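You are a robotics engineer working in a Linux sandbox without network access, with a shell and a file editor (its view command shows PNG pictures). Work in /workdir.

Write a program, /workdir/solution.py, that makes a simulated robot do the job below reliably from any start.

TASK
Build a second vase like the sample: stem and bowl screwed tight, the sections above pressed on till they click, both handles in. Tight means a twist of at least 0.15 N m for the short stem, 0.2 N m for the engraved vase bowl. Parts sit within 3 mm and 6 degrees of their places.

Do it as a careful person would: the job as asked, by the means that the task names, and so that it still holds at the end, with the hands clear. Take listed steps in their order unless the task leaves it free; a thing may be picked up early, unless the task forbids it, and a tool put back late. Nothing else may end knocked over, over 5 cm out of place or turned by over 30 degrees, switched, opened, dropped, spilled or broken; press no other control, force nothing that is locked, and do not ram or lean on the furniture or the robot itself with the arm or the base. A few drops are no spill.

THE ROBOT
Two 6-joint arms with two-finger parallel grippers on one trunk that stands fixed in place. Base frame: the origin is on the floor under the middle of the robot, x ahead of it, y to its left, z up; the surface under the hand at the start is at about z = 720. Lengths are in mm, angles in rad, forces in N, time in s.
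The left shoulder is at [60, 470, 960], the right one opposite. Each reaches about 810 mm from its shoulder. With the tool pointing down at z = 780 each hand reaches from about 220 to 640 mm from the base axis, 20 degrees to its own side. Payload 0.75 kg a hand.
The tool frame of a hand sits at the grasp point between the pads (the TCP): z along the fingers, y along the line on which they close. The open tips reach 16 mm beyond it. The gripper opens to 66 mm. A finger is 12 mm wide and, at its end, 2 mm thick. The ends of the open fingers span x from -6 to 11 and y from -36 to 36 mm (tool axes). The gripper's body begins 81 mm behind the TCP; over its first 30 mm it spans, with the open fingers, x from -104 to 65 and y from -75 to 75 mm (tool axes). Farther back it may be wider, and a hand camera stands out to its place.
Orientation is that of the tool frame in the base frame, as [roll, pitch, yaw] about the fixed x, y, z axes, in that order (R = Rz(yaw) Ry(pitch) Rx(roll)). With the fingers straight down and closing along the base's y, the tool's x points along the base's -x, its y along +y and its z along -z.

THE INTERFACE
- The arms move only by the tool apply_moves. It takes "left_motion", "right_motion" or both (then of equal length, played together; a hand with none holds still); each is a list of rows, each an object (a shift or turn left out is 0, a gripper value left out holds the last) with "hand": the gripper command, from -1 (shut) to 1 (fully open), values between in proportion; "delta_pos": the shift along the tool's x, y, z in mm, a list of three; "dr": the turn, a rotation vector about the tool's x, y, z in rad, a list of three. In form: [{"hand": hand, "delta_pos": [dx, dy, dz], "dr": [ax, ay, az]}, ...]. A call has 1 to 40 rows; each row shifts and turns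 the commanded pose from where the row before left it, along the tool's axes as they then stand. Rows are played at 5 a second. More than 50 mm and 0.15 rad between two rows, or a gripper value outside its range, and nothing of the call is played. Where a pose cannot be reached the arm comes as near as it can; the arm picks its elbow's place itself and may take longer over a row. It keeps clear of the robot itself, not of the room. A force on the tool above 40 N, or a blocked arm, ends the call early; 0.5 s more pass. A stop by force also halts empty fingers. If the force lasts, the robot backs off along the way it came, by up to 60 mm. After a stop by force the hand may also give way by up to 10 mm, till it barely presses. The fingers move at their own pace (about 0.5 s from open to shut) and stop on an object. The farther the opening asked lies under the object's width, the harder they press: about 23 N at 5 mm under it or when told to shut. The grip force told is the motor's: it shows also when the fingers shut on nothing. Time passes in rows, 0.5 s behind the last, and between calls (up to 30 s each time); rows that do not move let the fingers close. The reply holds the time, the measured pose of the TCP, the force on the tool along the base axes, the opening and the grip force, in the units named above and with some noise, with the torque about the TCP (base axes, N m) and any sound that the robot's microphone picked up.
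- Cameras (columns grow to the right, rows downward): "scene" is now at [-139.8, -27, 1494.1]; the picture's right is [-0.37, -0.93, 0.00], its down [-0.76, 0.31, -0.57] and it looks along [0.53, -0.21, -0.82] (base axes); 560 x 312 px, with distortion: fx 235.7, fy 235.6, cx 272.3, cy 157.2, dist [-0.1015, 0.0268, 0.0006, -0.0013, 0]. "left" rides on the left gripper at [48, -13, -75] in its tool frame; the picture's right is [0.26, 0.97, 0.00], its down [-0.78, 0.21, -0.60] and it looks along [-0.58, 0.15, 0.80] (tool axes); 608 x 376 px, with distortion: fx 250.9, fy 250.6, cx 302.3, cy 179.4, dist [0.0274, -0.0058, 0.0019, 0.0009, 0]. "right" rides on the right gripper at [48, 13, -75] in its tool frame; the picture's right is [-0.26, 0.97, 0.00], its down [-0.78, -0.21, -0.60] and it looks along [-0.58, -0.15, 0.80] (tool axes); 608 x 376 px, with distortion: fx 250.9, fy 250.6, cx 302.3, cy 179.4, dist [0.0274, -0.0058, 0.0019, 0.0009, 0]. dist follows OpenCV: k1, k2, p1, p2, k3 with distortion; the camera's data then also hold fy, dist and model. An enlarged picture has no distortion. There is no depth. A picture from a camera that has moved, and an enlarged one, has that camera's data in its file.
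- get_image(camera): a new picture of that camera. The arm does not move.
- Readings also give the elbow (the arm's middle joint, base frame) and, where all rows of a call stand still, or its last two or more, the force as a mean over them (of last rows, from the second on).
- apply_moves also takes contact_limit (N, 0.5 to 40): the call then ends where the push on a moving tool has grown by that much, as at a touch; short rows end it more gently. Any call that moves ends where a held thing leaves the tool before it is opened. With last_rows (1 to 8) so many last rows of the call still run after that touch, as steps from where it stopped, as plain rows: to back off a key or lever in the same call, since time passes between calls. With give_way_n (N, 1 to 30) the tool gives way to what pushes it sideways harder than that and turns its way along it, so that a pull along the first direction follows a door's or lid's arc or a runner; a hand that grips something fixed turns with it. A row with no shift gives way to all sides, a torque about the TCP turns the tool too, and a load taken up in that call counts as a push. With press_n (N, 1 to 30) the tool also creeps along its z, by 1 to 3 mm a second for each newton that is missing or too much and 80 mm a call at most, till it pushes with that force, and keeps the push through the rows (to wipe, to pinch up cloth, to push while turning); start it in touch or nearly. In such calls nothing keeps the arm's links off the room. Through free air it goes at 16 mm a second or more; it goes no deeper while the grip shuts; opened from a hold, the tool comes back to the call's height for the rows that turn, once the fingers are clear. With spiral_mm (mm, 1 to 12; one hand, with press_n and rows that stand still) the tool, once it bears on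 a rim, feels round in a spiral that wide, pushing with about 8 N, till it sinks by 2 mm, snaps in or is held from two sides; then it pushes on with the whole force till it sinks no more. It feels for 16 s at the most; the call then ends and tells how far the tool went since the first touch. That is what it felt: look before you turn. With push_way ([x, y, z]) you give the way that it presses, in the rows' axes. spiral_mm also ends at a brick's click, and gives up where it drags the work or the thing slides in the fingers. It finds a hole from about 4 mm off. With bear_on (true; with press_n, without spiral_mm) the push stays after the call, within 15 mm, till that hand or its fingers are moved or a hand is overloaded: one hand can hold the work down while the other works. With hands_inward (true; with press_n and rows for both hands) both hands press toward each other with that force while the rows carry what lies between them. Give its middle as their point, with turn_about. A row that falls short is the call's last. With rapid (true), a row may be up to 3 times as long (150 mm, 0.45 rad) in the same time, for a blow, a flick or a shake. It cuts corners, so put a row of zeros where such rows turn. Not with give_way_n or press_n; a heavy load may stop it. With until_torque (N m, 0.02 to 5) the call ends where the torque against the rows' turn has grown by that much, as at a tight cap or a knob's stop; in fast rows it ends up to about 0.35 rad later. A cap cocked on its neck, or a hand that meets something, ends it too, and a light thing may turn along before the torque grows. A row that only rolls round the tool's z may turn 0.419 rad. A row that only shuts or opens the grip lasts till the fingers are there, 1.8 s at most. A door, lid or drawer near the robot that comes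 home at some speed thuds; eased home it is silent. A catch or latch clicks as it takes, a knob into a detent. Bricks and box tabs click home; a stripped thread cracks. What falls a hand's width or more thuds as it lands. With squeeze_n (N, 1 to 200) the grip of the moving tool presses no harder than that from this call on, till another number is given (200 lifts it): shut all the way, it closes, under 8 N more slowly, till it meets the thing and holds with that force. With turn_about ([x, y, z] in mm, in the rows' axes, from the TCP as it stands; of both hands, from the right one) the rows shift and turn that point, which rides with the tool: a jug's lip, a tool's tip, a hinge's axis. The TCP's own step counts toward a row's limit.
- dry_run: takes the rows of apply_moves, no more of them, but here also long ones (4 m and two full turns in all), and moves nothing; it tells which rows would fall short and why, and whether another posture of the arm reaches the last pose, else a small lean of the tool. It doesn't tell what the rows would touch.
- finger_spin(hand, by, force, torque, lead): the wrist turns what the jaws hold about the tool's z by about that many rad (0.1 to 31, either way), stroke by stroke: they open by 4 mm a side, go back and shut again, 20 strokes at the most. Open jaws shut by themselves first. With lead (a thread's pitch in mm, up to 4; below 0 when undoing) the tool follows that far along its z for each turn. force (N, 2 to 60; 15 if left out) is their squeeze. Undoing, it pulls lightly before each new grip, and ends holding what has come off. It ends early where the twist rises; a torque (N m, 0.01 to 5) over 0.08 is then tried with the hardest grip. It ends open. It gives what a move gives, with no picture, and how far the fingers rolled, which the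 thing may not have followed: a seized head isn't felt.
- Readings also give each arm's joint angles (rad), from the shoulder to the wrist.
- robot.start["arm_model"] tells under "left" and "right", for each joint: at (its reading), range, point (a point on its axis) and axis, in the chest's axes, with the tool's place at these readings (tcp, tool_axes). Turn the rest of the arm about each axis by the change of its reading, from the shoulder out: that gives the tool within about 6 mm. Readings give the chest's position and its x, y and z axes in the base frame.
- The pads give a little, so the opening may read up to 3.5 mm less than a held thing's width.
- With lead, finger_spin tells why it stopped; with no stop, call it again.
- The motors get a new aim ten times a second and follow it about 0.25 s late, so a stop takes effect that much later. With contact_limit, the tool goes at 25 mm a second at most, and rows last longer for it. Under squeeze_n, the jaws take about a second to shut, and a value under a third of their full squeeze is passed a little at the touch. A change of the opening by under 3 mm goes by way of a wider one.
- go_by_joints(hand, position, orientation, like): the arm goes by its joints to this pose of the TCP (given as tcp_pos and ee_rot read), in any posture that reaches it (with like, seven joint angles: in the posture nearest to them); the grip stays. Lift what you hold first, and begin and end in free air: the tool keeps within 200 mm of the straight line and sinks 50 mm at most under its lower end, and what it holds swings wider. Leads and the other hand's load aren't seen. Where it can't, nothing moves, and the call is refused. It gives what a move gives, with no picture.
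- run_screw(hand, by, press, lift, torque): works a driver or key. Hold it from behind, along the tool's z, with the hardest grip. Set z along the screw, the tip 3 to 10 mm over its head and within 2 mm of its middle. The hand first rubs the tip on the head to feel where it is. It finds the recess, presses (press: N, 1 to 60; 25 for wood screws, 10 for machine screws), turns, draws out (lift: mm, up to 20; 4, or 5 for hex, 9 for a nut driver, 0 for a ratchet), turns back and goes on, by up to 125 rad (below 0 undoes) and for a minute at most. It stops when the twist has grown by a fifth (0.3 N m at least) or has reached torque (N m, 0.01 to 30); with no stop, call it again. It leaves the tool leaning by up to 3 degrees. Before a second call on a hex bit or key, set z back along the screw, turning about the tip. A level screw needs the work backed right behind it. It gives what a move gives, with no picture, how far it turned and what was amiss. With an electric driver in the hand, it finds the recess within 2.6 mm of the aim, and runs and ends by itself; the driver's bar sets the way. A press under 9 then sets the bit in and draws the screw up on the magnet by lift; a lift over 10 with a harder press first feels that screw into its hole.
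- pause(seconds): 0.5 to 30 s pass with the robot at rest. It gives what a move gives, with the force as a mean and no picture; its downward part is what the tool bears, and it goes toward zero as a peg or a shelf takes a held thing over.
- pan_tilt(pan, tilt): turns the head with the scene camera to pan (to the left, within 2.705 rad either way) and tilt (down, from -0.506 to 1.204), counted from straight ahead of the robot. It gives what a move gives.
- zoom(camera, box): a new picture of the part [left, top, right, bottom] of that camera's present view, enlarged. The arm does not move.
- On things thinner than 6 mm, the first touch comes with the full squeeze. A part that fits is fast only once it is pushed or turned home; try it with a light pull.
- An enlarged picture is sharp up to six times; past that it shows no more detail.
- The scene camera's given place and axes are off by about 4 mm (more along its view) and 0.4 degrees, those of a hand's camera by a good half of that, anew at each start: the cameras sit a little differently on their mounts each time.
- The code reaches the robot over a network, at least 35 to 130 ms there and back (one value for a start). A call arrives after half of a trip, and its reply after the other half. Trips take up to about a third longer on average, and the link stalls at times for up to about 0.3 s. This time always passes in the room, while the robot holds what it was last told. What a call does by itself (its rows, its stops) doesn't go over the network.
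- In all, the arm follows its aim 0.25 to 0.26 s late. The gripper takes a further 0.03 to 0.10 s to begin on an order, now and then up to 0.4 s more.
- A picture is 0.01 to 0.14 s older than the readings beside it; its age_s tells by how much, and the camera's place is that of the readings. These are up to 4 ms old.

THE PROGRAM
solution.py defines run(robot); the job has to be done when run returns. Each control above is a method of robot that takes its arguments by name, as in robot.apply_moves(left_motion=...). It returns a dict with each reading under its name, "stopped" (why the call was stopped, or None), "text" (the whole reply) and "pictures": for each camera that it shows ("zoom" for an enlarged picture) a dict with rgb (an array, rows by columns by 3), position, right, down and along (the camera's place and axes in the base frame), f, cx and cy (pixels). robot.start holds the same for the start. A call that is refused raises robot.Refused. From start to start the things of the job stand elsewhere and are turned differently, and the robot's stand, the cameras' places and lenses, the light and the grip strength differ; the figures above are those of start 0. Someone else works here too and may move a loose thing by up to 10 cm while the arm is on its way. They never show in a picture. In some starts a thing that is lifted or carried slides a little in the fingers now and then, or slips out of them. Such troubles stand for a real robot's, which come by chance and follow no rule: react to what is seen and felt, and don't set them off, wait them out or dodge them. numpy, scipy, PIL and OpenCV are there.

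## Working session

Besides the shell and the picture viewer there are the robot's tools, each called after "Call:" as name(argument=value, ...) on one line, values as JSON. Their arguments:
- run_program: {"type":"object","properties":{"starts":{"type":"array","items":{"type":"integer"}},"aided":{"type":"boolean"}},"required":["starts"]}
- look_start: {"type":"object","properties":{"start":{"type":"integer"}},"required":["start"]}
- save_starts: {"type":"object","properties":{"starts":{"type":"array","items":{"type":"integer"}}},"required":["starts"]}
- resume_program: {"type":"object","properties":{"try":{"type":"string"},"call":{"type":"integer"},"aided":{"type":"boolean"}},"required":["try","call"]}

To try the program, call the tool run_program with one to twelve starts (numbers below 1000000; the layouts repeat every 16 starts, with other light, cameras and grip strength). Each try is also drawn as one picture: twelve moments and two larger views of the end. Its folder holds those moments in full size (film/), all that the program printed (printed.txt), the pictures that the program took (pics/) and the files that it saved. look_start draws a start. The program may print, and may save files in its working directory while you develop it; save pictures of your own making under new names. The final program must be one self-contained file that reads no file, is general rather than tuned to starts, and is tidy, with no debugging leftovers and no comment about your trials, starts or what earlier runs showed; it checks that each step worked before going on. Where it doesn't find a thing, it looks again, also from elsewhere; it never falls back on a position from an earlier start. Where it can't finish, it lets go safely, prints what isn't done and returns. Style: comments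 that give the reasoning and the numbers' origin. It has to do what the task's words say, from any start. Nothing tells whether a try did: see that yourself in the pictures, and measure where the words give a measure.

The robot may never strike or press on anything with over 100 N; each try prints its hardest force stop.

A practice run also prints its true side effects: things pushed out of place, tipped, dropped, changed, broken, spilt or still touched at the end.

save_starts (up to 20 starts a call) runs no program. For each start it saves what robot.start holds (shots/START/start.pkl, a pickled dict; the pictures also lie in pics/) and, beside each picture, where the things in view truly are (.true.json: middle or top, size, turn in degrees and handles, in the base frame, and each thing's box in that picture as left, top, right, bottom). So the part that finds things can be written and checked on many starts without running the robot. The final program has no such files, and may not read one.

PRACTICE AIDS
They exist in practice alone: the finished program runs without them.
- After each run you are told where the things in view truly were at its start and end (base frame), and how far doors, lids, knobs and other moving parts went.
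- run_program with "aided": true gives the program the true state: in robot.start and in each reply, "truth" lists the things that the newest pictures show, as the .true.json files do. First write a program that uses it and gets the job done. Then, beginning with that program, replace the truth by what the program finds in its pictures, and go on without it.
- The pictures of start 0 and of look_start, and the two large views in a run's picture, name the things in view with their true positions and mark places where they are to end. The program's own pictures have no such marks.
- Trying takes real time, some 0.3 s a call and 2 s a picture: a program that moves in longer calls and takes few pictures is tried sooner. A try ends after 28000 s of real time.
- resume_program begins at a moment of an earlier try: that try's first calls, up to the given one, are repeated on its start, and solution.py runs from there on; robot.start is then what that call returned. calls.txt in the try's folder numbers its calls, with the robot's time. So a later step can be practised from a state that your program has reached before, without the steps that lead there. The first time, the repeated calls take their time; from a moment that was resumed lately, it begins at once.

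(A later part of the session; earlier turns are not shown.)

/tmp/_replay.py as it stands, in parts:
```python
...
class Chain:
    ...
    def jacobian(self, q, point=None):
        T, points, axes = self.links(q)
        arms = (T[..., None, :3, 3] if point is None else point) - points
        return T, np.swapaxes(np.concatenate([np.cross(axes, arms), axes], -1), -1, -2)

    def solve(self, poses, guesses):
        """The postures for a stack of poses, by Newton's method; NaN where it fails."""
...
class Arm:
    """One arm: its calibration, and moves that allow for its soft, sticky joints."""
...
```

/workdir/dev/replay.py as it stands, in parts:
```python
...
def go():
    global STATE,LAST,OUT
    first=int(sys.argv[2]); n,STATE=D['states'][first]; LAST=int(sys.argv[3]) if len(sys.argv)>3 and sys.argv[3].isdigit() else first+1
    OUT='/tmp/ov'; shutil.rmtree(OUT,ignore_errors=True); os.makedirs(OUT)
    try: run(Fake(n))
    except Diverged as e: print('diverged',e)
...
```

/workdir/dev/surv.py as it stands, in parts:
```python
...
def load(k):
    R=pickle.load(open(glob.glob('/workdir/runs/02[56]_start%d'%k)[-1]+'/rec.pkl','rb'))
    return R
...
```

```bash
cd /workdir; cat /tmp/ov/log.txt | awk '$1>=648 && $1<=745' | cut -c1-220
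```

```text
 648 1177          play 35 cmd [  29.1 -282.  -144.2] got [  24.3 -292.5 -145.9] daim [  854.    280.4   536.   1216.4 -1244.5 -1427.7] dq [  849.4   268.3   537.9  1213.6 -1251.4 -1417. ] lag [-1.  2.  4. -4. -1.  9.] q
 648 1177    watch left True moved far 241 slope 0.28
 649 1177       regard 0.90 [-2.1  -0.06  1.95] [ 0.4 -3.7  0.4]
 650 1179          play 9 cmd [20.2 42.5 -4.1] got [22.5 40.9 -6.3] daim [   3.3  278.8 -493.7   -0.4  271.3    2.6] dq [   1.   270.4 -471.5   -4.   254.9    7.9] lag [ -5.   4.  37.  -4. -13.  -3.] q [ 1.05  0.78  0.72
 652 1179     observe first vase 673:0.94 top 1:0.04 fing 0.99 part 234:0.88 slid [ 0.7  0.1 -1.8] vase [ 0.7 -0.8 -1.5] cam [0.7 1.1 0.1] rel [-0.38 -2.2 ] z 168.9 tilt 2.5
 653 1182          play 5 cmd [  1.9  -5.6 -11.1] got [  2.9  -3.  -12.3] daim [  -3.9  -66.4  169.6   -7.1 -137.9   17.6] dq [  -5.   -46.9  137.6   -3.  -125.5   16.1] lag [-6. 24.  5.  0. -0. -4.] q 
 654 1183          play 1 cmd [-2.1  1.3  0.7] got [-0.2 -0.1 -0.1] daim [ 4.5  0.5 -3.4 -2.8  2.7  5.3] dq [ 0.7 -0.6  1.2 -1.9 -0.5  3. ] lag [-9. 23.  9.  1. -3. -7.] q 
 655 1184          play 5 cmd [ 1.8 -1.8 -2.1] got [-1.  -0.3  7.2] daim [-4.6 -0.6  6.9  2.8 -2.4 -5.8] dq [ 1.1 -8.7 -6.8 -0.1 11.1  0.1] lag [-4. 14. -4. -2. 10. -1.] q 
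 656 1185          play 1 cmd [-1.5  1.3 -3.2] got [-1.9  1.3 -3.2] daim [ 3.6  2.   7.1 -1.9 -9.2  3.7] dq [  3.6   0.8   9.5  -0.  -10.7   3.9] lag [-4. 13. -2. -0.  9. -0.] q 
 657 1186          play 1 cmd [-0.6  0.8 -1.4] got [-0.1 -0.2 -1.7] daim [ 1.7  2.1  0.7 -1.  -2.9  1.9] dq [ 0.5  0.3  4.8 -1.8 -3.4  1.9] lag [-5. 11.  2. -1.  8. -0.] q 
 658 1188          play 5 cmd [ 1.8 -2.6  3. ] got [ 2.1 -2.1 -2.4] daim [-5.3 -3.9 -4.1  2.9 11.5 -5.6] dq [-5.6 -0.9  8.5  3.9 -4.1 -6. ] lag [-5. 14. 15.  0. -8. -1.] q 
 659 1188          play 1 cmd [-1.4  2.1  0.9] got [-0.4  0.2 -0.1] daim [  4.2   6.3 -14.4  -2.7   7.9   5.3] dq [ 1.7 -0.   0.1 -4.1  0.1  2.1] lag [ -8.   8.  29.  -1. -15.  -4.] q 
 660 1190          play 5 cmd [ 1.5 -2.   0.2] got [-0.5 -0.3  1.4] daim [-4.2 -6.8 12.2  2.6 -7.  -5.3] dq [ 0.4 -0.1 -5.4  0.1  8.7 -0.1] lag [-3. 15. 12. -4.  0.  1.] q 
 661 1191          play 1 cmd [-0.9  2.4  0.1] got [-1.6  0.5 -0.3] daim [  3.7   8.9 -16.5  -2.4   7.4   4.7] dq [ 2.9  0.1  0.  -1.1  2.   4. ] lag [-4.  6. 28. -3. -5.  0.] q 
 661 1191       settle 9 calls [0.06 4.03 0.61] [ 0.8 -0.4  0.4]
 663 1191     observe  vase 701:0.94 top 0:0.00 fing 0.99 part 243:0.92 slid [0.5 0.  0.2] vase [-0.1  0.2  0.4] cam [0.6 1.2 0.5] rel [-0.14 -4.58] z 156.7 tilt 1.5
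 664 1193          play 5 cmd [ 0.7 -2.4  1. ] got [2.5 0.3 3.4] daim [ -4.7 -18.9  34.3   7.8 -25.7 -18. ] dq [ -5.3  -7.2   7.    8.1 -15.9 -20.8] lag [-5. 18.  1. -2.  5. -2.] q 
 665 1194          play 1 cmd [-1.7  1.7 -1.1] got [-2.4  1.3 -1. ] daim [ 4.4  3.3 -2.1 -2.6 -1.4  5.1] dq [ 4.6  0.   3.2 -1.3 -2.9  6.8] lag [-4. 14.  6. -1.  3. -1.] q 
 666 1196          play 5 cmd [ 1.6 -1.9  0.6] got [ 1.5 -2.3 -0.3] daim [-4.3 -3.3  3.5  2.6  1.1 -4.9] dq [-4.2 -3.2  5.7  1.4  1.3 -6.9] lag [-4. 14.  8. -2.  3. -3.] q 
 667 1196          play 1 cmd [-1.1  2.3 -0.4] got [-2.1  0.8 -2.7] daim [  3.9   7.8 -12.7  -2.5   4.7   4.9] dq [ 4.4  5.5 -3.2 -3.2  5.1  7. ] lag [-4. 12. 18. -3.  4. -1.] q 
 668 1198          play 5 cmd [ 1.2 -2.3  0.6] got [ 2.8 -0.7  1.1] daim [-4.  -7.8 12.4  2.5 -4.9 -5. ] dq [ -6.8  -3.4   5.3   9.1 -10.1  -9. ] lag [-7. 16. 11.  4. -1. -5.] q 
 669 1199          play 1 cmd [-1.3  2.1  0.5] got [-2.3  1.4 -0.2] daim [  4.1   6.2 -12.7  -2.7   6.3   5.1] dq [ 4.9  0.4 -0.2 -2.3 -0.3  2. ] lag [-6. 11. 23.  4. -8. -8.] q 
 670 1200          play 5 cmd [ 1.4 -2.  -0.2] got [ 1.8 -0.2  2.5] daim [-4.1 -6.  11.4  2.8 -5.6 -5.1] dq [-2.7  0.  -7.3  0.3  3.7 -5. ] lag [-4. 17.  4.  2.  1. -8.] q 
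 671 1201          play 1 cmd [-1.2  1.4 -0.8] got [-1.7  1.  -0.1] daim [ 3.3  3.2 -2.9 -2.  -0.4  3.8] dq [ 3.7 -0.2  0.9 -2.  -1.1  3.1] lag [-4. 13.  8.  2.  1. -8.] q 
 671 1201       settle 8 calls [-0.57  1.6  -1.38] [ 0.4 -0.2 -0.1]
 673 1201     observe  vase 677:0.94 top 0:0.00 fing 0.99 part 241:0.88 slid [-0.4 -0.1 -0.1] vase [-0.2  0.1 -0.1] cam [0.4 1.4 0.3] rel [ 1.03 -1.53] z 159.9 tilt 0.1
 674 1203          play 1 cmd [-0.8  1.2 -2. ] got [-0.3  1.  -0.2] daim [ 2.5  3.4  0.5 -1.4 -4.   2.7] dq [ 1.7  0.3  1.3 -1.8 -5.7  3.9] lag [-5. 10.  9.  1. -1. -7.] q 
 675 1204          play 5 cmd [ 1.8 -2.2  2.3] got [ 0.7 -2.8  1.8] daim [ -4.6   1.4 -12.7   0.9  19.2  -1.6] dq [ -3.2   5.1 -20.8  -0.2  33.1  -0. ] lag [-3. 14.  1.  0. 13. -6.] q 
 676 1205          play 1 cmd [-0.5  2.4 -1.8] got [-0.1  0.9 -5.2] daim [  3.    9.4 -11.   -1.9   1.5   3.6] dq [ 0.9 10.5 -3.9 -0.2  0.3  1. ] lag [-6. 15.  8.  2. 12. -8.] q 
 677 1207          play 5 cmd [ 0.6 -2.4  1.5] got [ 0.6 -0.7  2.3] daim [-3.1 -9.5 12.3  1.9 -2.8 -3.6] dq [-1.5 -6.   4.6  0.3 -2.9 -2.9] lag [-4. 19.  0.  0. 12. -7.] q 
 678 1208          play 1 cmd [-0.8  2.4 -0.2] got [-0.8  0.5 -1.8] daim [  3.4   9.2 -16.   -2.2   6.7   4.3] dq [ 1.9  4.1 -2.8 -1.2  2.6  4.8] lag [-5. 13. 14.  1.  8. -7.] q 
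 679 1209          play 5 cmd [ 0.7 -2.4 -0.1] got [ 2.  -0.  -0.5] daim [-3.4 -9.2 17.   2.4 -7.6 -4.4] dq [ -3.5  -5.6  15.4   3.1 -21.3  -3. ] lag [-6. 17. 12.  2. -6. -5.] q 
 680 1210          play 1 cmd [-1.5  1.8  1.1] got [-0.1  0.  -0. ] daim [  4.    4.5 -11.6  -2.6   6.9   5. ] dq [ 0.8 -0.1  0.1 -2.1  0.2  1.2] lag [ -9.  13.  24.   2. -13.  -9.] q 
 681 1212          play 5 cmd [ 1.5 -1.8 -0.7] got [-0.3  0.3  3.8] daim [-4.1 -4.6 10.7  2.5 -6.  -5. ] dq [  0.8  -0.9 -10.5  -0.9  10.    1.8] lag [-4. 16.  3. -1.  3. -2.] q 
 682 1212          play 1 cmd [-1.4  1.6 -1. ] got [-1.8  1.1 -0.3] daim [ 3.6  3.7 -3.2 -2.2 -0.6  4.2] dq [ 3.8 -0.3  2.  -1.7 -2.9  3.1] lag [-4. 12.  8. -1.  1. -4.] q 
 682 1212       settle 9 calls [-0.67  1.65 -1.51] [ 0.4 -0.2  0.1]
 684 1212     observe  vase 685:0.94 top 0:0.00 fing 1.00 part 241:0.89 slid [ 0.1  0.  -0. ] vase [-0.  -0.1 -0. ] cam [0.2 1.3 0.2] rel [ 0.66 -1.64] z 159.7 tilt 0.5
 685 1214          play 1 cmd [-0.5  1.3 -2.6] got [-0.4  1.  -0.8] daim [ 2.   4.7  0.1 -1.1 -4.9  2. ] dq [ 1.4  1.   1.7 -0.2 -5.9  2.1] lag [-4.  9. 10.  0. -0. -4.] q 
 686 1215          play 1 cmd [-0.3  0.3 -0.3] got [-0.2 -0.1 -1.5] daim [ 0.8  0.7 -0.3 -0.4 -0.4  0.9] dq [ 0.1  1.6  1.4  0.  -0.4 -0. ] lag [-5.  9. 11.  1. -0. -4.] q 
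 687 1216          play 5 cmd [ 2.  -3.4  3.6] got [ 2.4 -2.6 -0.1] daim [ -6.2 -10.7   7.4   3.1   3.2  -7.6] dq [-5.8 -3.3  5.6  1.7  0.4 -7.1] lag [-5. 17. 10. -1. -3. -4.] q 
 688 1217          play 1 cmd [-1.4  1.9  0.6] got [-2.6  0.8 -0.2] daim [  4.1   5.3 -11.5  -2.6   6.    5. ] dq [ 5.3 -0.8  1.5 -3.8  1.9  5. ] lag [-3. 11. 23. -2. -7. -4.] q 
 689 1219          play 5 cmd [ 1.4 -1.9 -0.4] got [ 1.9 -1.   1.7] daim [-4.  -5.  10.3  2.7 -5.1 -4.8] dq [-4.5 -0.9 -3.7  4.1  3.8 -6. ] lag [-4. 15.  9. -0.  2. -5.] q 
 690 1220          play 1 cmd [-1.   2.2 -0.2] got [-1.3  0.3 -1.5] daim [  3.5   7.5 -12.6  -2.3   5.    4.4] dq [ 2.   1.8  0.6 -0.1  1.7  5. ] lag [-5.  9. 22.  2. -2. -4.] q 
 691 1221          play 5 cmd [ 1.1 -2.2  0.4] got [2.4 0.3 3. ] daim [-3.7 -7.6 12.5  2.2 -5.1 -4.5] dq [-3.1  0.7 -9.2  0.3  1.4 -3.9] lag [-5. 17.  0. -0.  5. -4.] q 
 692 1222          play 1 cmd [-1.6  1.7 -1.1] got [-1.7  1.1 -0.2] daim [ 4.2  3.8 -3.2 -2.5 -0.8  4.8] dq [ 3.9 -0.4  2.  -2.3 -2.8  3.9] lag [-5. 13.  5. -0.  3. -5.] q 
 693 1223          play 1 cmd [-1.   1.5 -2.5] got [-0.4  1.4 -0.6] daim [ 2.9  4.2  0.6 -1.6 -5.   3.1] dq [ 2.2  1.8  0.1 -1.8 -5.8  1.1] lag [-6. 11.  5. -0.  2. -7.] q 
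 694 1224          play 5 cmd [ 2.4 -3.3  3.2] got [ 2.  -3.1 -3. ] daim [-7.  -8.   3.6  4.1  5.6 -8. ] dq [-6.5  0.4  6.4  5.   3.2 -6.2] lag [-6. 19.  7.  1. -0. -5.] q 
 695 1225          play 1 cmd [-1.4  2.2  1. ] got [-0.5 -0.1 -0.1] daim [  4.3   6.3 -14.9  -2.8   8.4   5.4] dq [ 1.5 -0.1 -0.1 -3.1  2.   5. ] lag [-8. 13. 22.  0. -7. -5.] q 
 695 1225       settle 11 calls [-1.95  4.25  2.01] [ 0.8 -0.4  0.3]
 697 1225     observe  vase 696:0.94 top 0:0.00 fing 0.99 part 238:0.89 slid [ 0.1 -0.   0. ] vase [ 0.1 -0.3 -0. ] cam [0.5 1.2 0.2] rel [ 1.85 -4.02] z 156.1 tilt 1.2
 698 1228          play 5 cmd [ 1.6 -2.7 -0.9] got [ 0.5 -0.7  1.9] daim [ -5.5 -12.7  27.5   5.1 -19.2  -6.4] dq [-2.6 -5.6  5.2  4.9 -3.5 -4. ] lag [-5. 20. -0.  0.  9. -3.] q 
 699 1228          play 1 cmd [-1.3  2.4  0. ] got [-2.5  1.  -0.4] daim [  4.3   7.5 -13.7  -2.8   6.    5.4] dq [ 4.1 -0.4  1.8  0.  -0.1  4.9] lag [-6. 12. 15.  3.  3. -3.] q 
 700 1230          play 5 cmd [ 1.3 -2.4 -0.3] got [ 2.4 -1.   2.9] daim [-4.3 -7.6 14.8  2.9 -6.7 -5.3] dq [-3.5 -4.6  0.5 -1.8 -2.1 -3. ] lag [-5. 15.  1. -2.  8. -1.] q 
 701 1231          play 1 cmd [-1.4  2.2 -1.4] got [-2.2  1.4 -1.4] daim [ 4.3  6.5 -7.1 -2.6  0.4  5. ] dq [ 4.4  1.3  2.1 -1.2 -2.6  3.1] lag [-5. 10. 10. -0.  5. -3.] q 
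 702 1232          play 5 cmd [ 1.4 -2.2  1.1] got [ 2.  -1.4 -1.9] daim [-4.2 -6.3  7.5  2.7 -0.8 -5.1] dq [-3.9  0.6  4.8  0.3 -3.5 -3.1] lag [-4. 16.  8. -3.  2. -1.] q 
 703 1233          play 1 cmd [-1.2  2.3  0.5] got [-2.3  0.7 -0.9] daim [  4.1   7.4 -14.9  -2.7   7.3   5.2] dq [ 4.2 -0.2  2.4 -2.2  0.4  3. ] lag [-4.  9. 25. -2. -5. -3.] q 
 704 1235          play 5 cmd [ 1.3 -2.4 -0.3] got [ 2.4 -0.4  3.5] daim [-4.2 -7.8 15.   2.7 -7.3 -5.3] dq [-4.9 -2.3 -5.3  4.9  0.9 -6. ] lag [-5. 14.  5.  0.  3. -4.] q 
 705 1236          play 1 cmd [-1.3  2.  -1. ] got [-2.3  1.2 -1. ] daim [ 3.9  5.9 -7.4 -2.4  1.3  4.6] dq [ 4.9  0.9  1.3 -3.  -1.   5.1] lag [-4.  9. 13. -1.  1. -3.] q 
 705 1236       settle 8 calls [-0.05  2.5  -0.74] [ 0.6 -0.3  0.2]
 707 1236     observe  vase 686:0.94 top 0:0.00 fing 1.00 part 243:0.91 slid [-0.1 -0.   0.2] vase [-0.1  0.   0.2] cam [0.5 1.1 0.4] rel [ 0.19 -2.43] z 158.5 tilt 0.4
 707 1236  TROUBLE the part does not come to rest over its place insert < add_handle < logged
 707 1236  RECOVER
 708 1239          play 7 cmd [ 0.4 -0.  29.9] got [-0.3 -0.4 25.8] daim [  -0.5    9.8 -117.5   -2.8  107.2    5.2] dq [   0.4   11.8 -110.9   -1.9  109.7    2.9] lag [-3. 11. 20.  0.  3. -6.] q 
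 709 1246          play 35 cmd [-27.4 283.1 146.7] got [-21.4 292.  148. ] daim [ -854.5  -275.1  -547.5 -1219.3  1247.7  1436. ] dq [ -850.5  -267.2  -544.  -1220.4  1254.   1432. ] lag [ 8. 11. 16. -3.  3.  2.] q [-0.2
 711 1261          play 69 cmd [-101.  -588.5   77.2] got [-103.6 -582.6   93.4] daim [-1191.7 -1308.2  1272.3   -22.8   416.6    58.9] dq [-1181.  -1307.3  1255.6   -22.6   414.5    59.8] lag [ 8. 14. -1.  1.  3. -5.] q
 717 1261    confirm sample True match 0.59 moved [-0.1  0.1  0.1] err [10.9 -8.1]
 717 1261    confirm block True match 0.72 moved [ 5.  -0.7  0.7] err [ 8.8 -7.4]
 717 1261    confirm sign True match 1.01 moved [-0.  0.  0.] err [ 8.4 -7.5]
 717 1261    confirm foot True match 0.68 moved [-1.8  1.9 -0.7] err [ 7.  -5.2]
 719 1276          play 61 cmd [ 81.1 551.2 -94. ] got [  83.   542.4 -109.4] daim [1186.9 1102.9 -858.    39.9 -630.7  -73.7] dq [1174.1 1094.6 -829.6   38.6 -632.6  -64.9] lag [-5.  6. 27. -1.  1.  4.] q [ 1.05  0.51  
 720 1284          play 36 cmd [  28.1 -283.2 -149.1] got [  24.3 -293.5 -150.2] daim [  854.1   284.1   548.9  1244.9 -1250.5 -1463.8] dq [  844.3   277.7   544.6  1241.4 -1254.  -1457. ] lag [-2.  2.  2. -8. -1. 13.] q
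 720 1284    watch left True moved far 239 slope 0.28
 721 1284       regard 0.90 [-0.76 -0.18 -0.12] [ 0.3 -1.6  0. ]
 722 1287          play 10 cmd [21.  41.8 -2.4] got [21.6 42.3 -4.6] daim [   4.   234.6 -406.9   -6.7  188.8   15.5] dq [   4.6  228.9 -389.7   -7.1  173.3    9.9] lag [ -3.   1.  41.  -1. -17.  -1.] q [ 1.05  0.74  0.8
 724 1287     observe first vase 668:0.94 top 0:0.00 fing 0.99 part 235:0.90 slid [ 0.5 -0.  -0.1] vase [ 0.8 -0.4  0.5] cam [0.4 1.5 0. ] rel [-0.02  0.07] z 165.8 tilt 1.2
 725 1290          play 5 cmd [ 1.  -4.3 -6.8] got [ 2.6 -2.4 -5.3] daim [ -3.1 -35.5  92.1  -3.6 -71.6 -10.6] dq [ -4.6 -16.   50.4  -2.1 -45.6  -7.9] lag [-5. 21. -1.  0.  9.  1.] q 
 726 1291          play 1 cmd [-1.9  0.9 -1.3] got [-2.3  1.  -3. ] daim [ 3.9 -1.1  6.3 -2.2 -5.4  4.2] dq [ 4.  -0.   9.6 -0.1 -8.4  0.9] lag [-5. 22.  3.  2.  6. -2.] q 
 727 1292          play 1 cmd [-0.9  0.5 -0.1] got [-0.2 -0.  -0.3] daim [ 1.9 -0.1  0.5 -1.1 -0.5  2.1] dq [ 0.2 -0.   0.9  0.1 -0.1  0. ] lag [-6. 22.  3.  4.  7. -4.] q 
 728 1293          play 5 cmd [ 2.3 -2.  -0.7] got [ 1.3 -1.2  1.8] daim [-5.6  1.2 -1.4  3.2  5.2 -6. ] dq [-2.3 -4.2  2.3 -1.9 -0.  -4.9] lag [-3. 17.  7. -2.  1. -3.] q 
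 729 1294          play 1 cmd [-1.5  1.1 -0.5] got [-1.7  0.9 -0.2] daim [ 3.4  1.3 -0.9 -2.  -0.6  3.9] dq [ 3.6  0.1  0.2 -2.   0.1  5. ] lag [-3. 15.  8. -1.  2. -2.] q 
 730 1294          play 1 cmd [-0.7  0.9 -1.4] got [-0.5  0.4 -0.1] daim [ 1.9  2.3  0.6 -1.1 -3.   2.1] dq [ 1.4 -0.5  1.4 -1.2 -2.3  2. ] lag [-4. 13.  9. -2.  3. -2.] q 
 731 1295          play 1 cmd [-0.3  0.5 -0.9] got [ 0.1  0.4 -0.8] daim [ 1.   1.4  0.4 -0.5 -1.9  1. ] dq [ 0.2  0.5  2.4  0.  -4.9  0. ] lag [-4. 12. 11. -1. -0. -3.] q 
 732 1297          play 5 cmd [ 2.3 -2.8  2. ] got [ 2.1 -2.6 -0.7] daim [-6.3 -5.   1.7  3.7  5.6 -7.2] dq [-6.8 -0.3  0.7  7.1  6.8 -5.1] lag [-5. 16. 10.  2.  1. -1.] q 
 733 1298          play 1 cmd [-1.1  1.7  0.5] got [-0.7  0.3 -0.2] daim [  3.3   5.1 -10.9  -2.1   5.7   4.1] dq [1.1 0.1 0.2 0.3 0.2 0.1] lag [-7. 11. 21.  5. -5. -5.] q 
 734 1299          play 5 cmd [ 1.  -1.8 -0.7] got [ 0.4 -0.7 -0.3] daim [-3.3 -5.  11.2  2.2 -5.5 -4.2] dq [-0.4  0.   0.1 -2.2  2.2 -2.1] lag [-4. 16. 10.  1.  3. -3.] q 
 735 1300          play 1 cmd [-1.   2.   0.7] got [-1.4  0.4  0.2] daim [  3.5   6.9 -14.9  -2.3   7.8   4.5] dq [  2.8   4.1 -10.2  -2.2  12.3   4.1] lag [-5. 14. 14.  1.  8. -3.] q 
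 735 1300       settle 11 calls [-0.16  3.8   1.23] [ 1.1 -0.6  0.1]
 737 1300     observe  vase 698:0.94 top 0:0.00 fing 0.99 part 246:0.90 slid [ 0.2 -0.   0.1] vase [ 0.1 -0.1  0.1] cam [0.6 1.2 0.5] rel [-0.04 -3.86] z 156.7 tilt 1.4
 738 1303          play 5 cmd [ 1.1 -2.1 -0.5] got [ 3.4 -0.   4.9] daim [ -3.8  -9.6  19.8   2.6 -12.8  -5. ] dq [ -5.2  -7.1   1.7   2.2 -11.3  -7.1] lag [-6. 16. -4.  0.  9. -5.] q 
 739 1304          play 1 cmd [-2.3  1.5 -1.9] got [-2.8  1.3 -3.1] daim [ 5.   0.7  5.1 -2.9 -6.   5.6] dq [ 5.9  0.7  8.6 -3.9 -7.7  5. ] lag [-5. 16. -0. -1.  7. -6.] q 
 740 1304          play 1 cmd [-1.2  1.2 -1.5] got [-1.6  1.1 -1.4] daim [ 3.   2.4  0.7 -1.8 -3.3  3.4] dq [ 3.4 -0.3  5.9 -0.9 -7.   3. ] lag [-5. 13.  5.  0.  4. -6.] q 
 740 1304       settle 3 calls [0.18 0.27 1.02] [ 0.4 -0.1 -0. ]
 742 1304     observe  vase 686:0.94 top 0:0.00 fing 1.00 part 246:0.89 slid [ 0. -0.  0.] vase [ 0.1 -0.1  0. ] cam [0.6 1.2 0.5] rel [-0.24 -0.16] z 157.1 tilt 0.4
 743 1307          play 5 cmd [ 0.  0. -6.] got [-0.4 -0.1 -7. ] daim [ -0.    0.5  18.9   0.5 -19.4  -1. ] dq [  0.7   0.7  21.9  -0.4 -21.4   0. ] lag [-4. 14.  8. -1.  2. -5.] q 
 744 1308          play 4 cmd [ 0.  -0.  -5.2] got [-0.  -0.1 -5. ] daim [ -0.    0.8  15.8   0.5 -16.5  -0.9] dq [  0.5   0.8  15.3  -1.7 -16.2   0.2] lag [-4. 14.  7. -3.  2. -4.] q 
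 745 1309          play 1 cmd [-0.  -0.  -0.7] got [-0.1  0.1 -0.8] daim [-0.   0.   2.4  0.1 -2.4 -0.1] dq [ 0.1  0.2  2.3  0.  -2.8  0. ] lag [-4. 14.  7. -3.  2. -4.] q 
 745 1309       lower 12.8 [-0.55 -0.11  0.01] F [0.9 1.7 1.4]
```

```bash
cd /workdir; ls dev; ls runs | tr '\n' ' '; cat dev/off.py; sed -n 1,60p runs/028_start0/calls.txt | cut -c1-200 | tail -25
```

```text
_all.py
_state.py
base.py
build.sh
dry.py
fitprof.py
kin.py
layouts.py
lib.py
mont.py
off.py
old
pfit.py
profiles.py
rect.py
replay.py
resume.sh
show.py
src_old
surv.py
t19.py
t20.py
t21.py
t22.py
t23.py
wrap.py
002_start1 003_start0 004_start0 005_start0 006_start7 007_start1 008_start8 009_start6 010_start6 011_start6 012_start6 013_start12 014_start12 015_start12 016_start12 017_start12 018_start12 019_start12 020_start12 021_start12 022_start12 023_start12 024_start12 025_start16 025_start17 025_start18 025_start19 025_start20 025_start21 025_start22 025_start23 026_start24 026_start25 026_start26 026_start28 026_start29 026_start30 026_start31 027_start12 028_start0 028_start5 from layouts import *
import time
TN={'block':'handle block','sample':'sample vase','sign':'sample sign'}
class Fake:
    class Refused(Exception): pass
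    def __init__(s,k): s.start=pickle.load(open('/workdir/shots/%d/start.pkl'%k,'rb'))
def offline(k,cls=Planner):
    c=cls(Fake(k)); L=layout(k); c.missing={}
    if 'sample sign' not in L: L['sample sign']=dict(centre=np.array(L['sample vase']['centre'])+[-80,-20,0],yaw=-90)
    for n in KIT:
        t=L[TN.get(n,n)]; c.things[n]=Thing(KIT[n],frame([*t['centre'][:2],TABLE],rot(UP*math.radians(t['yaw']+90*(n=='sign')))))
    for arm in c.arms.values():
        side=np.sign(arm.chain.shoulder[1]); arm.q=arm.reach(facing([280,500*side,1080],0.13*side,0.1))
    return c
def lean(h): return -math.asin(h[2,0])
36 105.4 s apply_moves
37 105.5 s get_image
38 111.3 s apply_moves
39 111.4 s get_image
40 119.7 s apply_moves
41 134.9 s apply_moves
42 136.5 s apply_moves
43 136.5 s zoom
44 138.2 s apply_moves
45 138.9 s apply_moves
46 140.5 s apply_moves
47 141.2 s apply_moves
48 142.8 s apply_moves
49 143.6 s apply_moves
50 144.3 s apply_moves
51 145.1 s apply_moves
52 146.0 s apply_moves
53 146.8 s apply_moves
54 147.5 s apply_moves
55 149.1 s apply_moves
56 149.9 s apply_moves
57 151.5 s apply_moves
58 153.2 s apply_moves
59 153.9 s apply_moves
60 154.7 s apply_moves
```

```bash
cd /workdir; cat > dev/t24.py <<'E'
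# t24.py RUN: dumps per-call joint data of a whole run to /tmp/joints_RUN.pkl
import sys; name=sys.argv[1]; sys.argv=['x',name,'0','99','own']
exec(open('/workdir/dev/replay.py').read().split("if __name__")[0])
_play=Arm.play; DATA=[]
def play(s,poses,opening=None,**o):
    T,C,q,a=s.tool,s.command,s.q,s.aim
    aims=[]; g=a
    for P in poses[-6:] if len(poses)<=6 else []:
        g=s.chain.solve(P[None],[g])[0]; aims.append(g)
    try: _play(s,poses,opening,**o)
    finally:
        f=sys._getframe(1); who=[]
        while f and len(who)<4: who.append(f.f_code.co_name); f=f.f_back
        J=s.chain.jacobian(s.q)[1]
        DATA.append(dict(n=s.cell.ncalls,hand=s.hand,rows=len(poses),q0=q,a0=a,q=s.q,a=s.aim,aims=aims,tau=J.T@np.r_[s.force,1000*s.torque]/1000,J=J,who=who,held=s.held is not None,fr=s.friction.copy()))
Arm.play=play
go(); pickle.dump(DATA,open('/tmp/joints_%s.pkl'%name,'wb'))
E
export OMP_NUM_THREADS=1 OPENBLAS_NUM_THREADS=1; (python3 dev/t24.py 028_start0 | tail -1) & python3 dev/t24.py 028_start5 | tail -1; wait
python3 - <<'E'
import pickle,numpy as np
np.set_printoptions(precision=2,suppress=True,linewidth=200)
D=pickle.load(open('/tmp/joints_028_start0.pkl','rb'))
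for d in D:
    if 648<=d['n']<=700: print(d['n'],d['hand'][0],d['rows'],'daim',(1000*(d['a']-d['a0'])).round(0),'lag',(1000*(d['q']-d['a'])).round(0),'tau',d['tau'].round(2))
E
```

```text
 692 1176 END real 95 cpu 92
 849 1518 END real 100 cpu 97
648 l 35 daim [  854.   280.   536.  1216. -1245. -1428.] lag [-1.  2.  4. -4. -1.  9.] tau [-0.57 -0.25 -0.65  0.1  -0.3   0.04]
650 r 9 daim [   3.  279. -494.   -0.  271.    3.] lag [ -5.   4.  37.  -4. -13.  -3.] tau [-0.09  1.24  1.97 -0.07  1.49 -0.01]
653 r 5 daim [  -4.  -66.  170.   -7. -138.   18.] lag [-6. 24.  5.  0. -0. -4.] tau [-0.44 -2.81 -2.58 -0.09 -1.16 -0.03]
654 r 1 daim [ 4.  1. -3. -3.  3.  5.] lag [-9. 23.  9.  1. -3. -7.] tau [-0.57 -0.77 -0.62 -0.18 -0.26 -0.05]
655 r 5 daim [-5. -1.  7.  3. -2. -6.] lag [-4. 14. -4. -2. 10. -1.] tau [-0.1  -0.15 -0.16  0.02 -0.04 -0.01]
656 r 1 daim [ 4.  2.  7. -2. -9.  4.] lag [-4. 13. -2. -0.  9. -0.] tau [-0.15 -0.77 -0.4  -0.02 -0.01 -0.01]
657 r 1 daim [ 2.  2.  1. -1. -3.  2.] lag [-5. 11.  2. -1.  8. -0.] tau [-0.01 -0.5  -0.57  0.01 -0.29 -0.02]
658 r 5 daim [-5. -4. -4.  3. 12. -6.] lag [-5. 14. 15.  0. -8. -1.] tau [-0.45 -0.26 -0.73 -0.07 -0.56 -0.  ]
659 r 1 daim [  4.   6. -14.  -3.   8.   5.] lag [ -8.   8.  29.  -1. -15.  -4.] tau [ 0.68  0.22  0.61  0.12  0.45 -0.06]
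660 r 5 daim [-4. -7. 12.  3. -7. -5.] lag [-3. 15. 12. -4.  0.  1.] tau [-0.07 -0.48 -0.74 -0.02 -0.45 -0.04]
661 r 1 daim [  4.   9. -17.  -2.   7.   5.] lag [-4.  6. 28. -3. -5.  0.] tau [-0.48  0.48  1.31 -0.14  1.01  0.  ]
664 r 5 daim [ -5. -19.  34.   8. -26. -18.] lag [-5. 18.  1. -2.  5. -2.] tau [-0.31 -0.19 -0.39 -0.08 -0.26 -0.02]
665 r 1 daim [ 4.  3. -2. -3. -1.  5.] lag [-4. 14.  6. -1.  3. -1.] tau [-0.26 -0.27 -0.17 -0.07 -0.02 -0.  ]
666 r 5 daim [-4. -3.  4.  3.  1. -5.] lag [-4. 14.  8. -2.  3. -3.] tau [-0.05  0.58  0.96 -0.04  0.64 -0.02]
667 r 1 daim [  4.   8. -13.  -3.   5.   5.] lag [-4. 12. 18. -3.  4. -1.] tau [-0.38  0.41  1.48 -0.13  1.19 -0.03]
668 r 5 daim [-4. -8. 12.  3. -5. -5.] lag [-7. 16. 11.  4. -1. -5.] tau [-0.   -0.83 -0.86  0.06 -0.43  0.01]
669 r 1 daim [  4.   6. -13.  -3.   6.   5.] lag [-6. 11. 23.  4. -8. -8.] tau [-0.29  0.49  0.93 -0.11  0.63 -0.02]
670 r 5 daim [-4. -6. 11.  3. -6. -5.] lag [-4. 17.  4.  2.  1. -8.] tau [ 0.02 -0.5  -0.82 -0.   -0.54 -0.02]
671 r 1 daim [ 3.  3. -3. -2. -0.  4.] lag [-4. 13.  8.  2.  1. -8.] tau [ 0.07  0.04 -0.07  0.05 -0.07  0.01]
674 r 1 daim [ 3.  3.  0. -1. -4.  3.] lag [-5. 10.  9.  1. -1. -7.] tau [-0.53 -1.01 -0.69 -0.13 -0.18 -0.02]
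675 r 5 daim [ -5.   1. -13.   1.  19.  -2.] lag [-3. 14.  1.  0. 13. -6.] tau [-0.28  0.33  0.35 -0.15  0.23 -0.05]
676 r 1 daim [  3.   9. -11.  -2.   1.   4.] lag [-6. 15.  8.  2. 12. -8.] tau [-0.36  0.63  1.65 -0.18  1.29 -0.03]
677 r 5 daim [ -3. -10.  12.   2.  -3.  -4.] lag [-4. 19.  0.  0. 12. -7.] tau [ 0.31  0.01 -0.24  0.1  -0.23 -0.02]
678 r 1 daim [  3.   9. -16.  -2.   7.   4.] lag [-5. 13. 14.  1.  8. -7.] tau [-0.44  0.93  1.65 -0.16  1.15 -0.03]
679 r 5 daim [-3. -9. 17.  2. -8. -4.] lag [-6. 17. 12.  2. -6. -5.] tau [-0.56 -2.55 -2.18 -0.14 -0.9  -0.02]
680 r 1 daim [  4.   4. -12.  -3.   7.   5.] lag [ -9.  13.  24.   2. -13.  -9.] tau [-0.2  -0.71 -0.01 -0.13  0.27 -0.06]
681 r 5 daim [-4. -5. 11.  3. -6. -5.] lag [-4. 16.  3. -1.  3. -2.] tau [-0.47 -1.1  -0.94 -0.06 -0.39  0.  ]
682 r 1 daim [ 4.  4. -3. -2. -1.  4.] lag [-4. 12.  8. -1.  1. -4.] tau [-0.28 -0.07 -0.25 -0.05 -0.18 -0.01]
685 r 1 daim [ 2.  5.  0. -1. -5.  2.] lag [-4.  9. 10.  0. -0. -4.] tau [-0.2  -0.3  -0.13 -0.03  0.02 -0.02]
686 r 1 daim [ 1.  1. -0. -0. -0.  1.] lag [-5.  9. 11.  1. -0. -4.] tau [-0.17  0.2   0.25 -0.05  0.16 -0.06]
687 r 5 daim [ -6. -11.   7.   3.   3.  -8.] lag [-5. 17. 10. -1. -3. -4.] tau [-0.18 -0.24 -0.6  -0.03 -0.43  0.01]
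688 r 1 daim [  4.   5. -12.  -3.   6.   5.] lag [-3. 11. 23. -2. -7. -4.] tau [ 0.02  1.11  1.25 -0.02  0.69 -0.02]
689 r 5 daim [-4. -5. 10.  3. -5. -5.] lag [-4. 15.  9. -0.  2. -5.] tau [-0.03  0.38  0.57 -0.05  0.35 -0.02]
690 r 1 daim [  4.   7. -13.  -2.   5.   4.] lag [-5.  9. 22.  2. -2. -4.] tau [ 0.04  1.19  1.86 -0.06  1.23 -0.05]
691 r 5 daim [-4. -8. 13.  2. -5. -4.] lag [-5. 17.  0. -0.  5. -4.] tau [ 0.25 -0.87 -0.74  0.14 -0.29  0.02]
692 r 1 daim [ 4.  4. -3. -3. -1.  5.] lag [-5. 13.  5. -0.  3. -5.] tau [-0.35 -0.64 -0.56 -0.08 -0.23 -0.01]
693 r 1 daim [ 3.  4.  1. -2. -5.  3.] lag [-6. 11.  5. -0.  2. -7.] tau [-0.21 -0.23 -0.1  -0.06  0.02 -0.  ]
694 r 5 daim [-7. -8.  4.  4.  6. -8.] lag [-6. 19.  7.  1. -0. -5.] tau [-0.34 -0.45 -0.82 -0.07 -0.57 -0.01]
695 r 1 daim [  4.   6. -15.  -3.   8.   5.] lag [-8. 13. 22.  0. -7. -5.] tau [-0.   -0.24  0.42 -0.05  0.46 -0.03]
698 r 5 daim [ -5. -13.  28.   5. -19.  -6.] lag [-5. 20. -0.  0.  9. -3.] tau [-0.09 -0.59 -0.8  -0.02 -0.46 -0.03]
699 r 1 daim [  4.   8. -14.  -3.   6.   5.] lag [-6. 12. 15.  3.  3. -3.] tau [-0.62  0.35  0.85 -0.18  0.61 -0.01]
700 r 5 daim [-4. -8. 15.  3. -7. -5.] lag [-5. 15.  1. -2.  8. -1.] tau [ 0.05 -0.58 -0.53  0.   -0.22 -0.05]
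```

```bash
cd /workdir; df -h . /tmp | cat; du -sh runs/028_start0 runs/028_start0/* runs | cat; free -m; tail -c 2500 runs/028_start0/printed.txt; ls runs/028_start0
```

```text
Filesystem      Size  Used Avail Use% Mounted on
/dev/vda        252G  2.4G   79G   3% /
/dev/vda        252G  2.4G   79G   3% /
104M	runs/028_start0
775M	runs
               total        used        free      shared  buff/cache   available
Mem:            3984         345        3458          13         405        3639
Swap:              0           0           0
441 add ('collar',) Trouble: the collar is not where it was
468 add ('collar',) Trouble: the right arm stopped: stopped in row 20 (right hand): the held thing left the tool; the commanded pose is now the measured one
707 add_handle (1,) Trouble: the part does not come to rest over its place
785 add_handle (2,) Trouble: the right arm stopped: stopped in row 3 (right hand): the held thing left the tool; the commanded pose is now the measured one
The vase is built.
 849 1518 END real 2086 cpu 94
calls.txt
film
film.png
log.txt
pics
printed.txt
replay.pkl
solution.py
```

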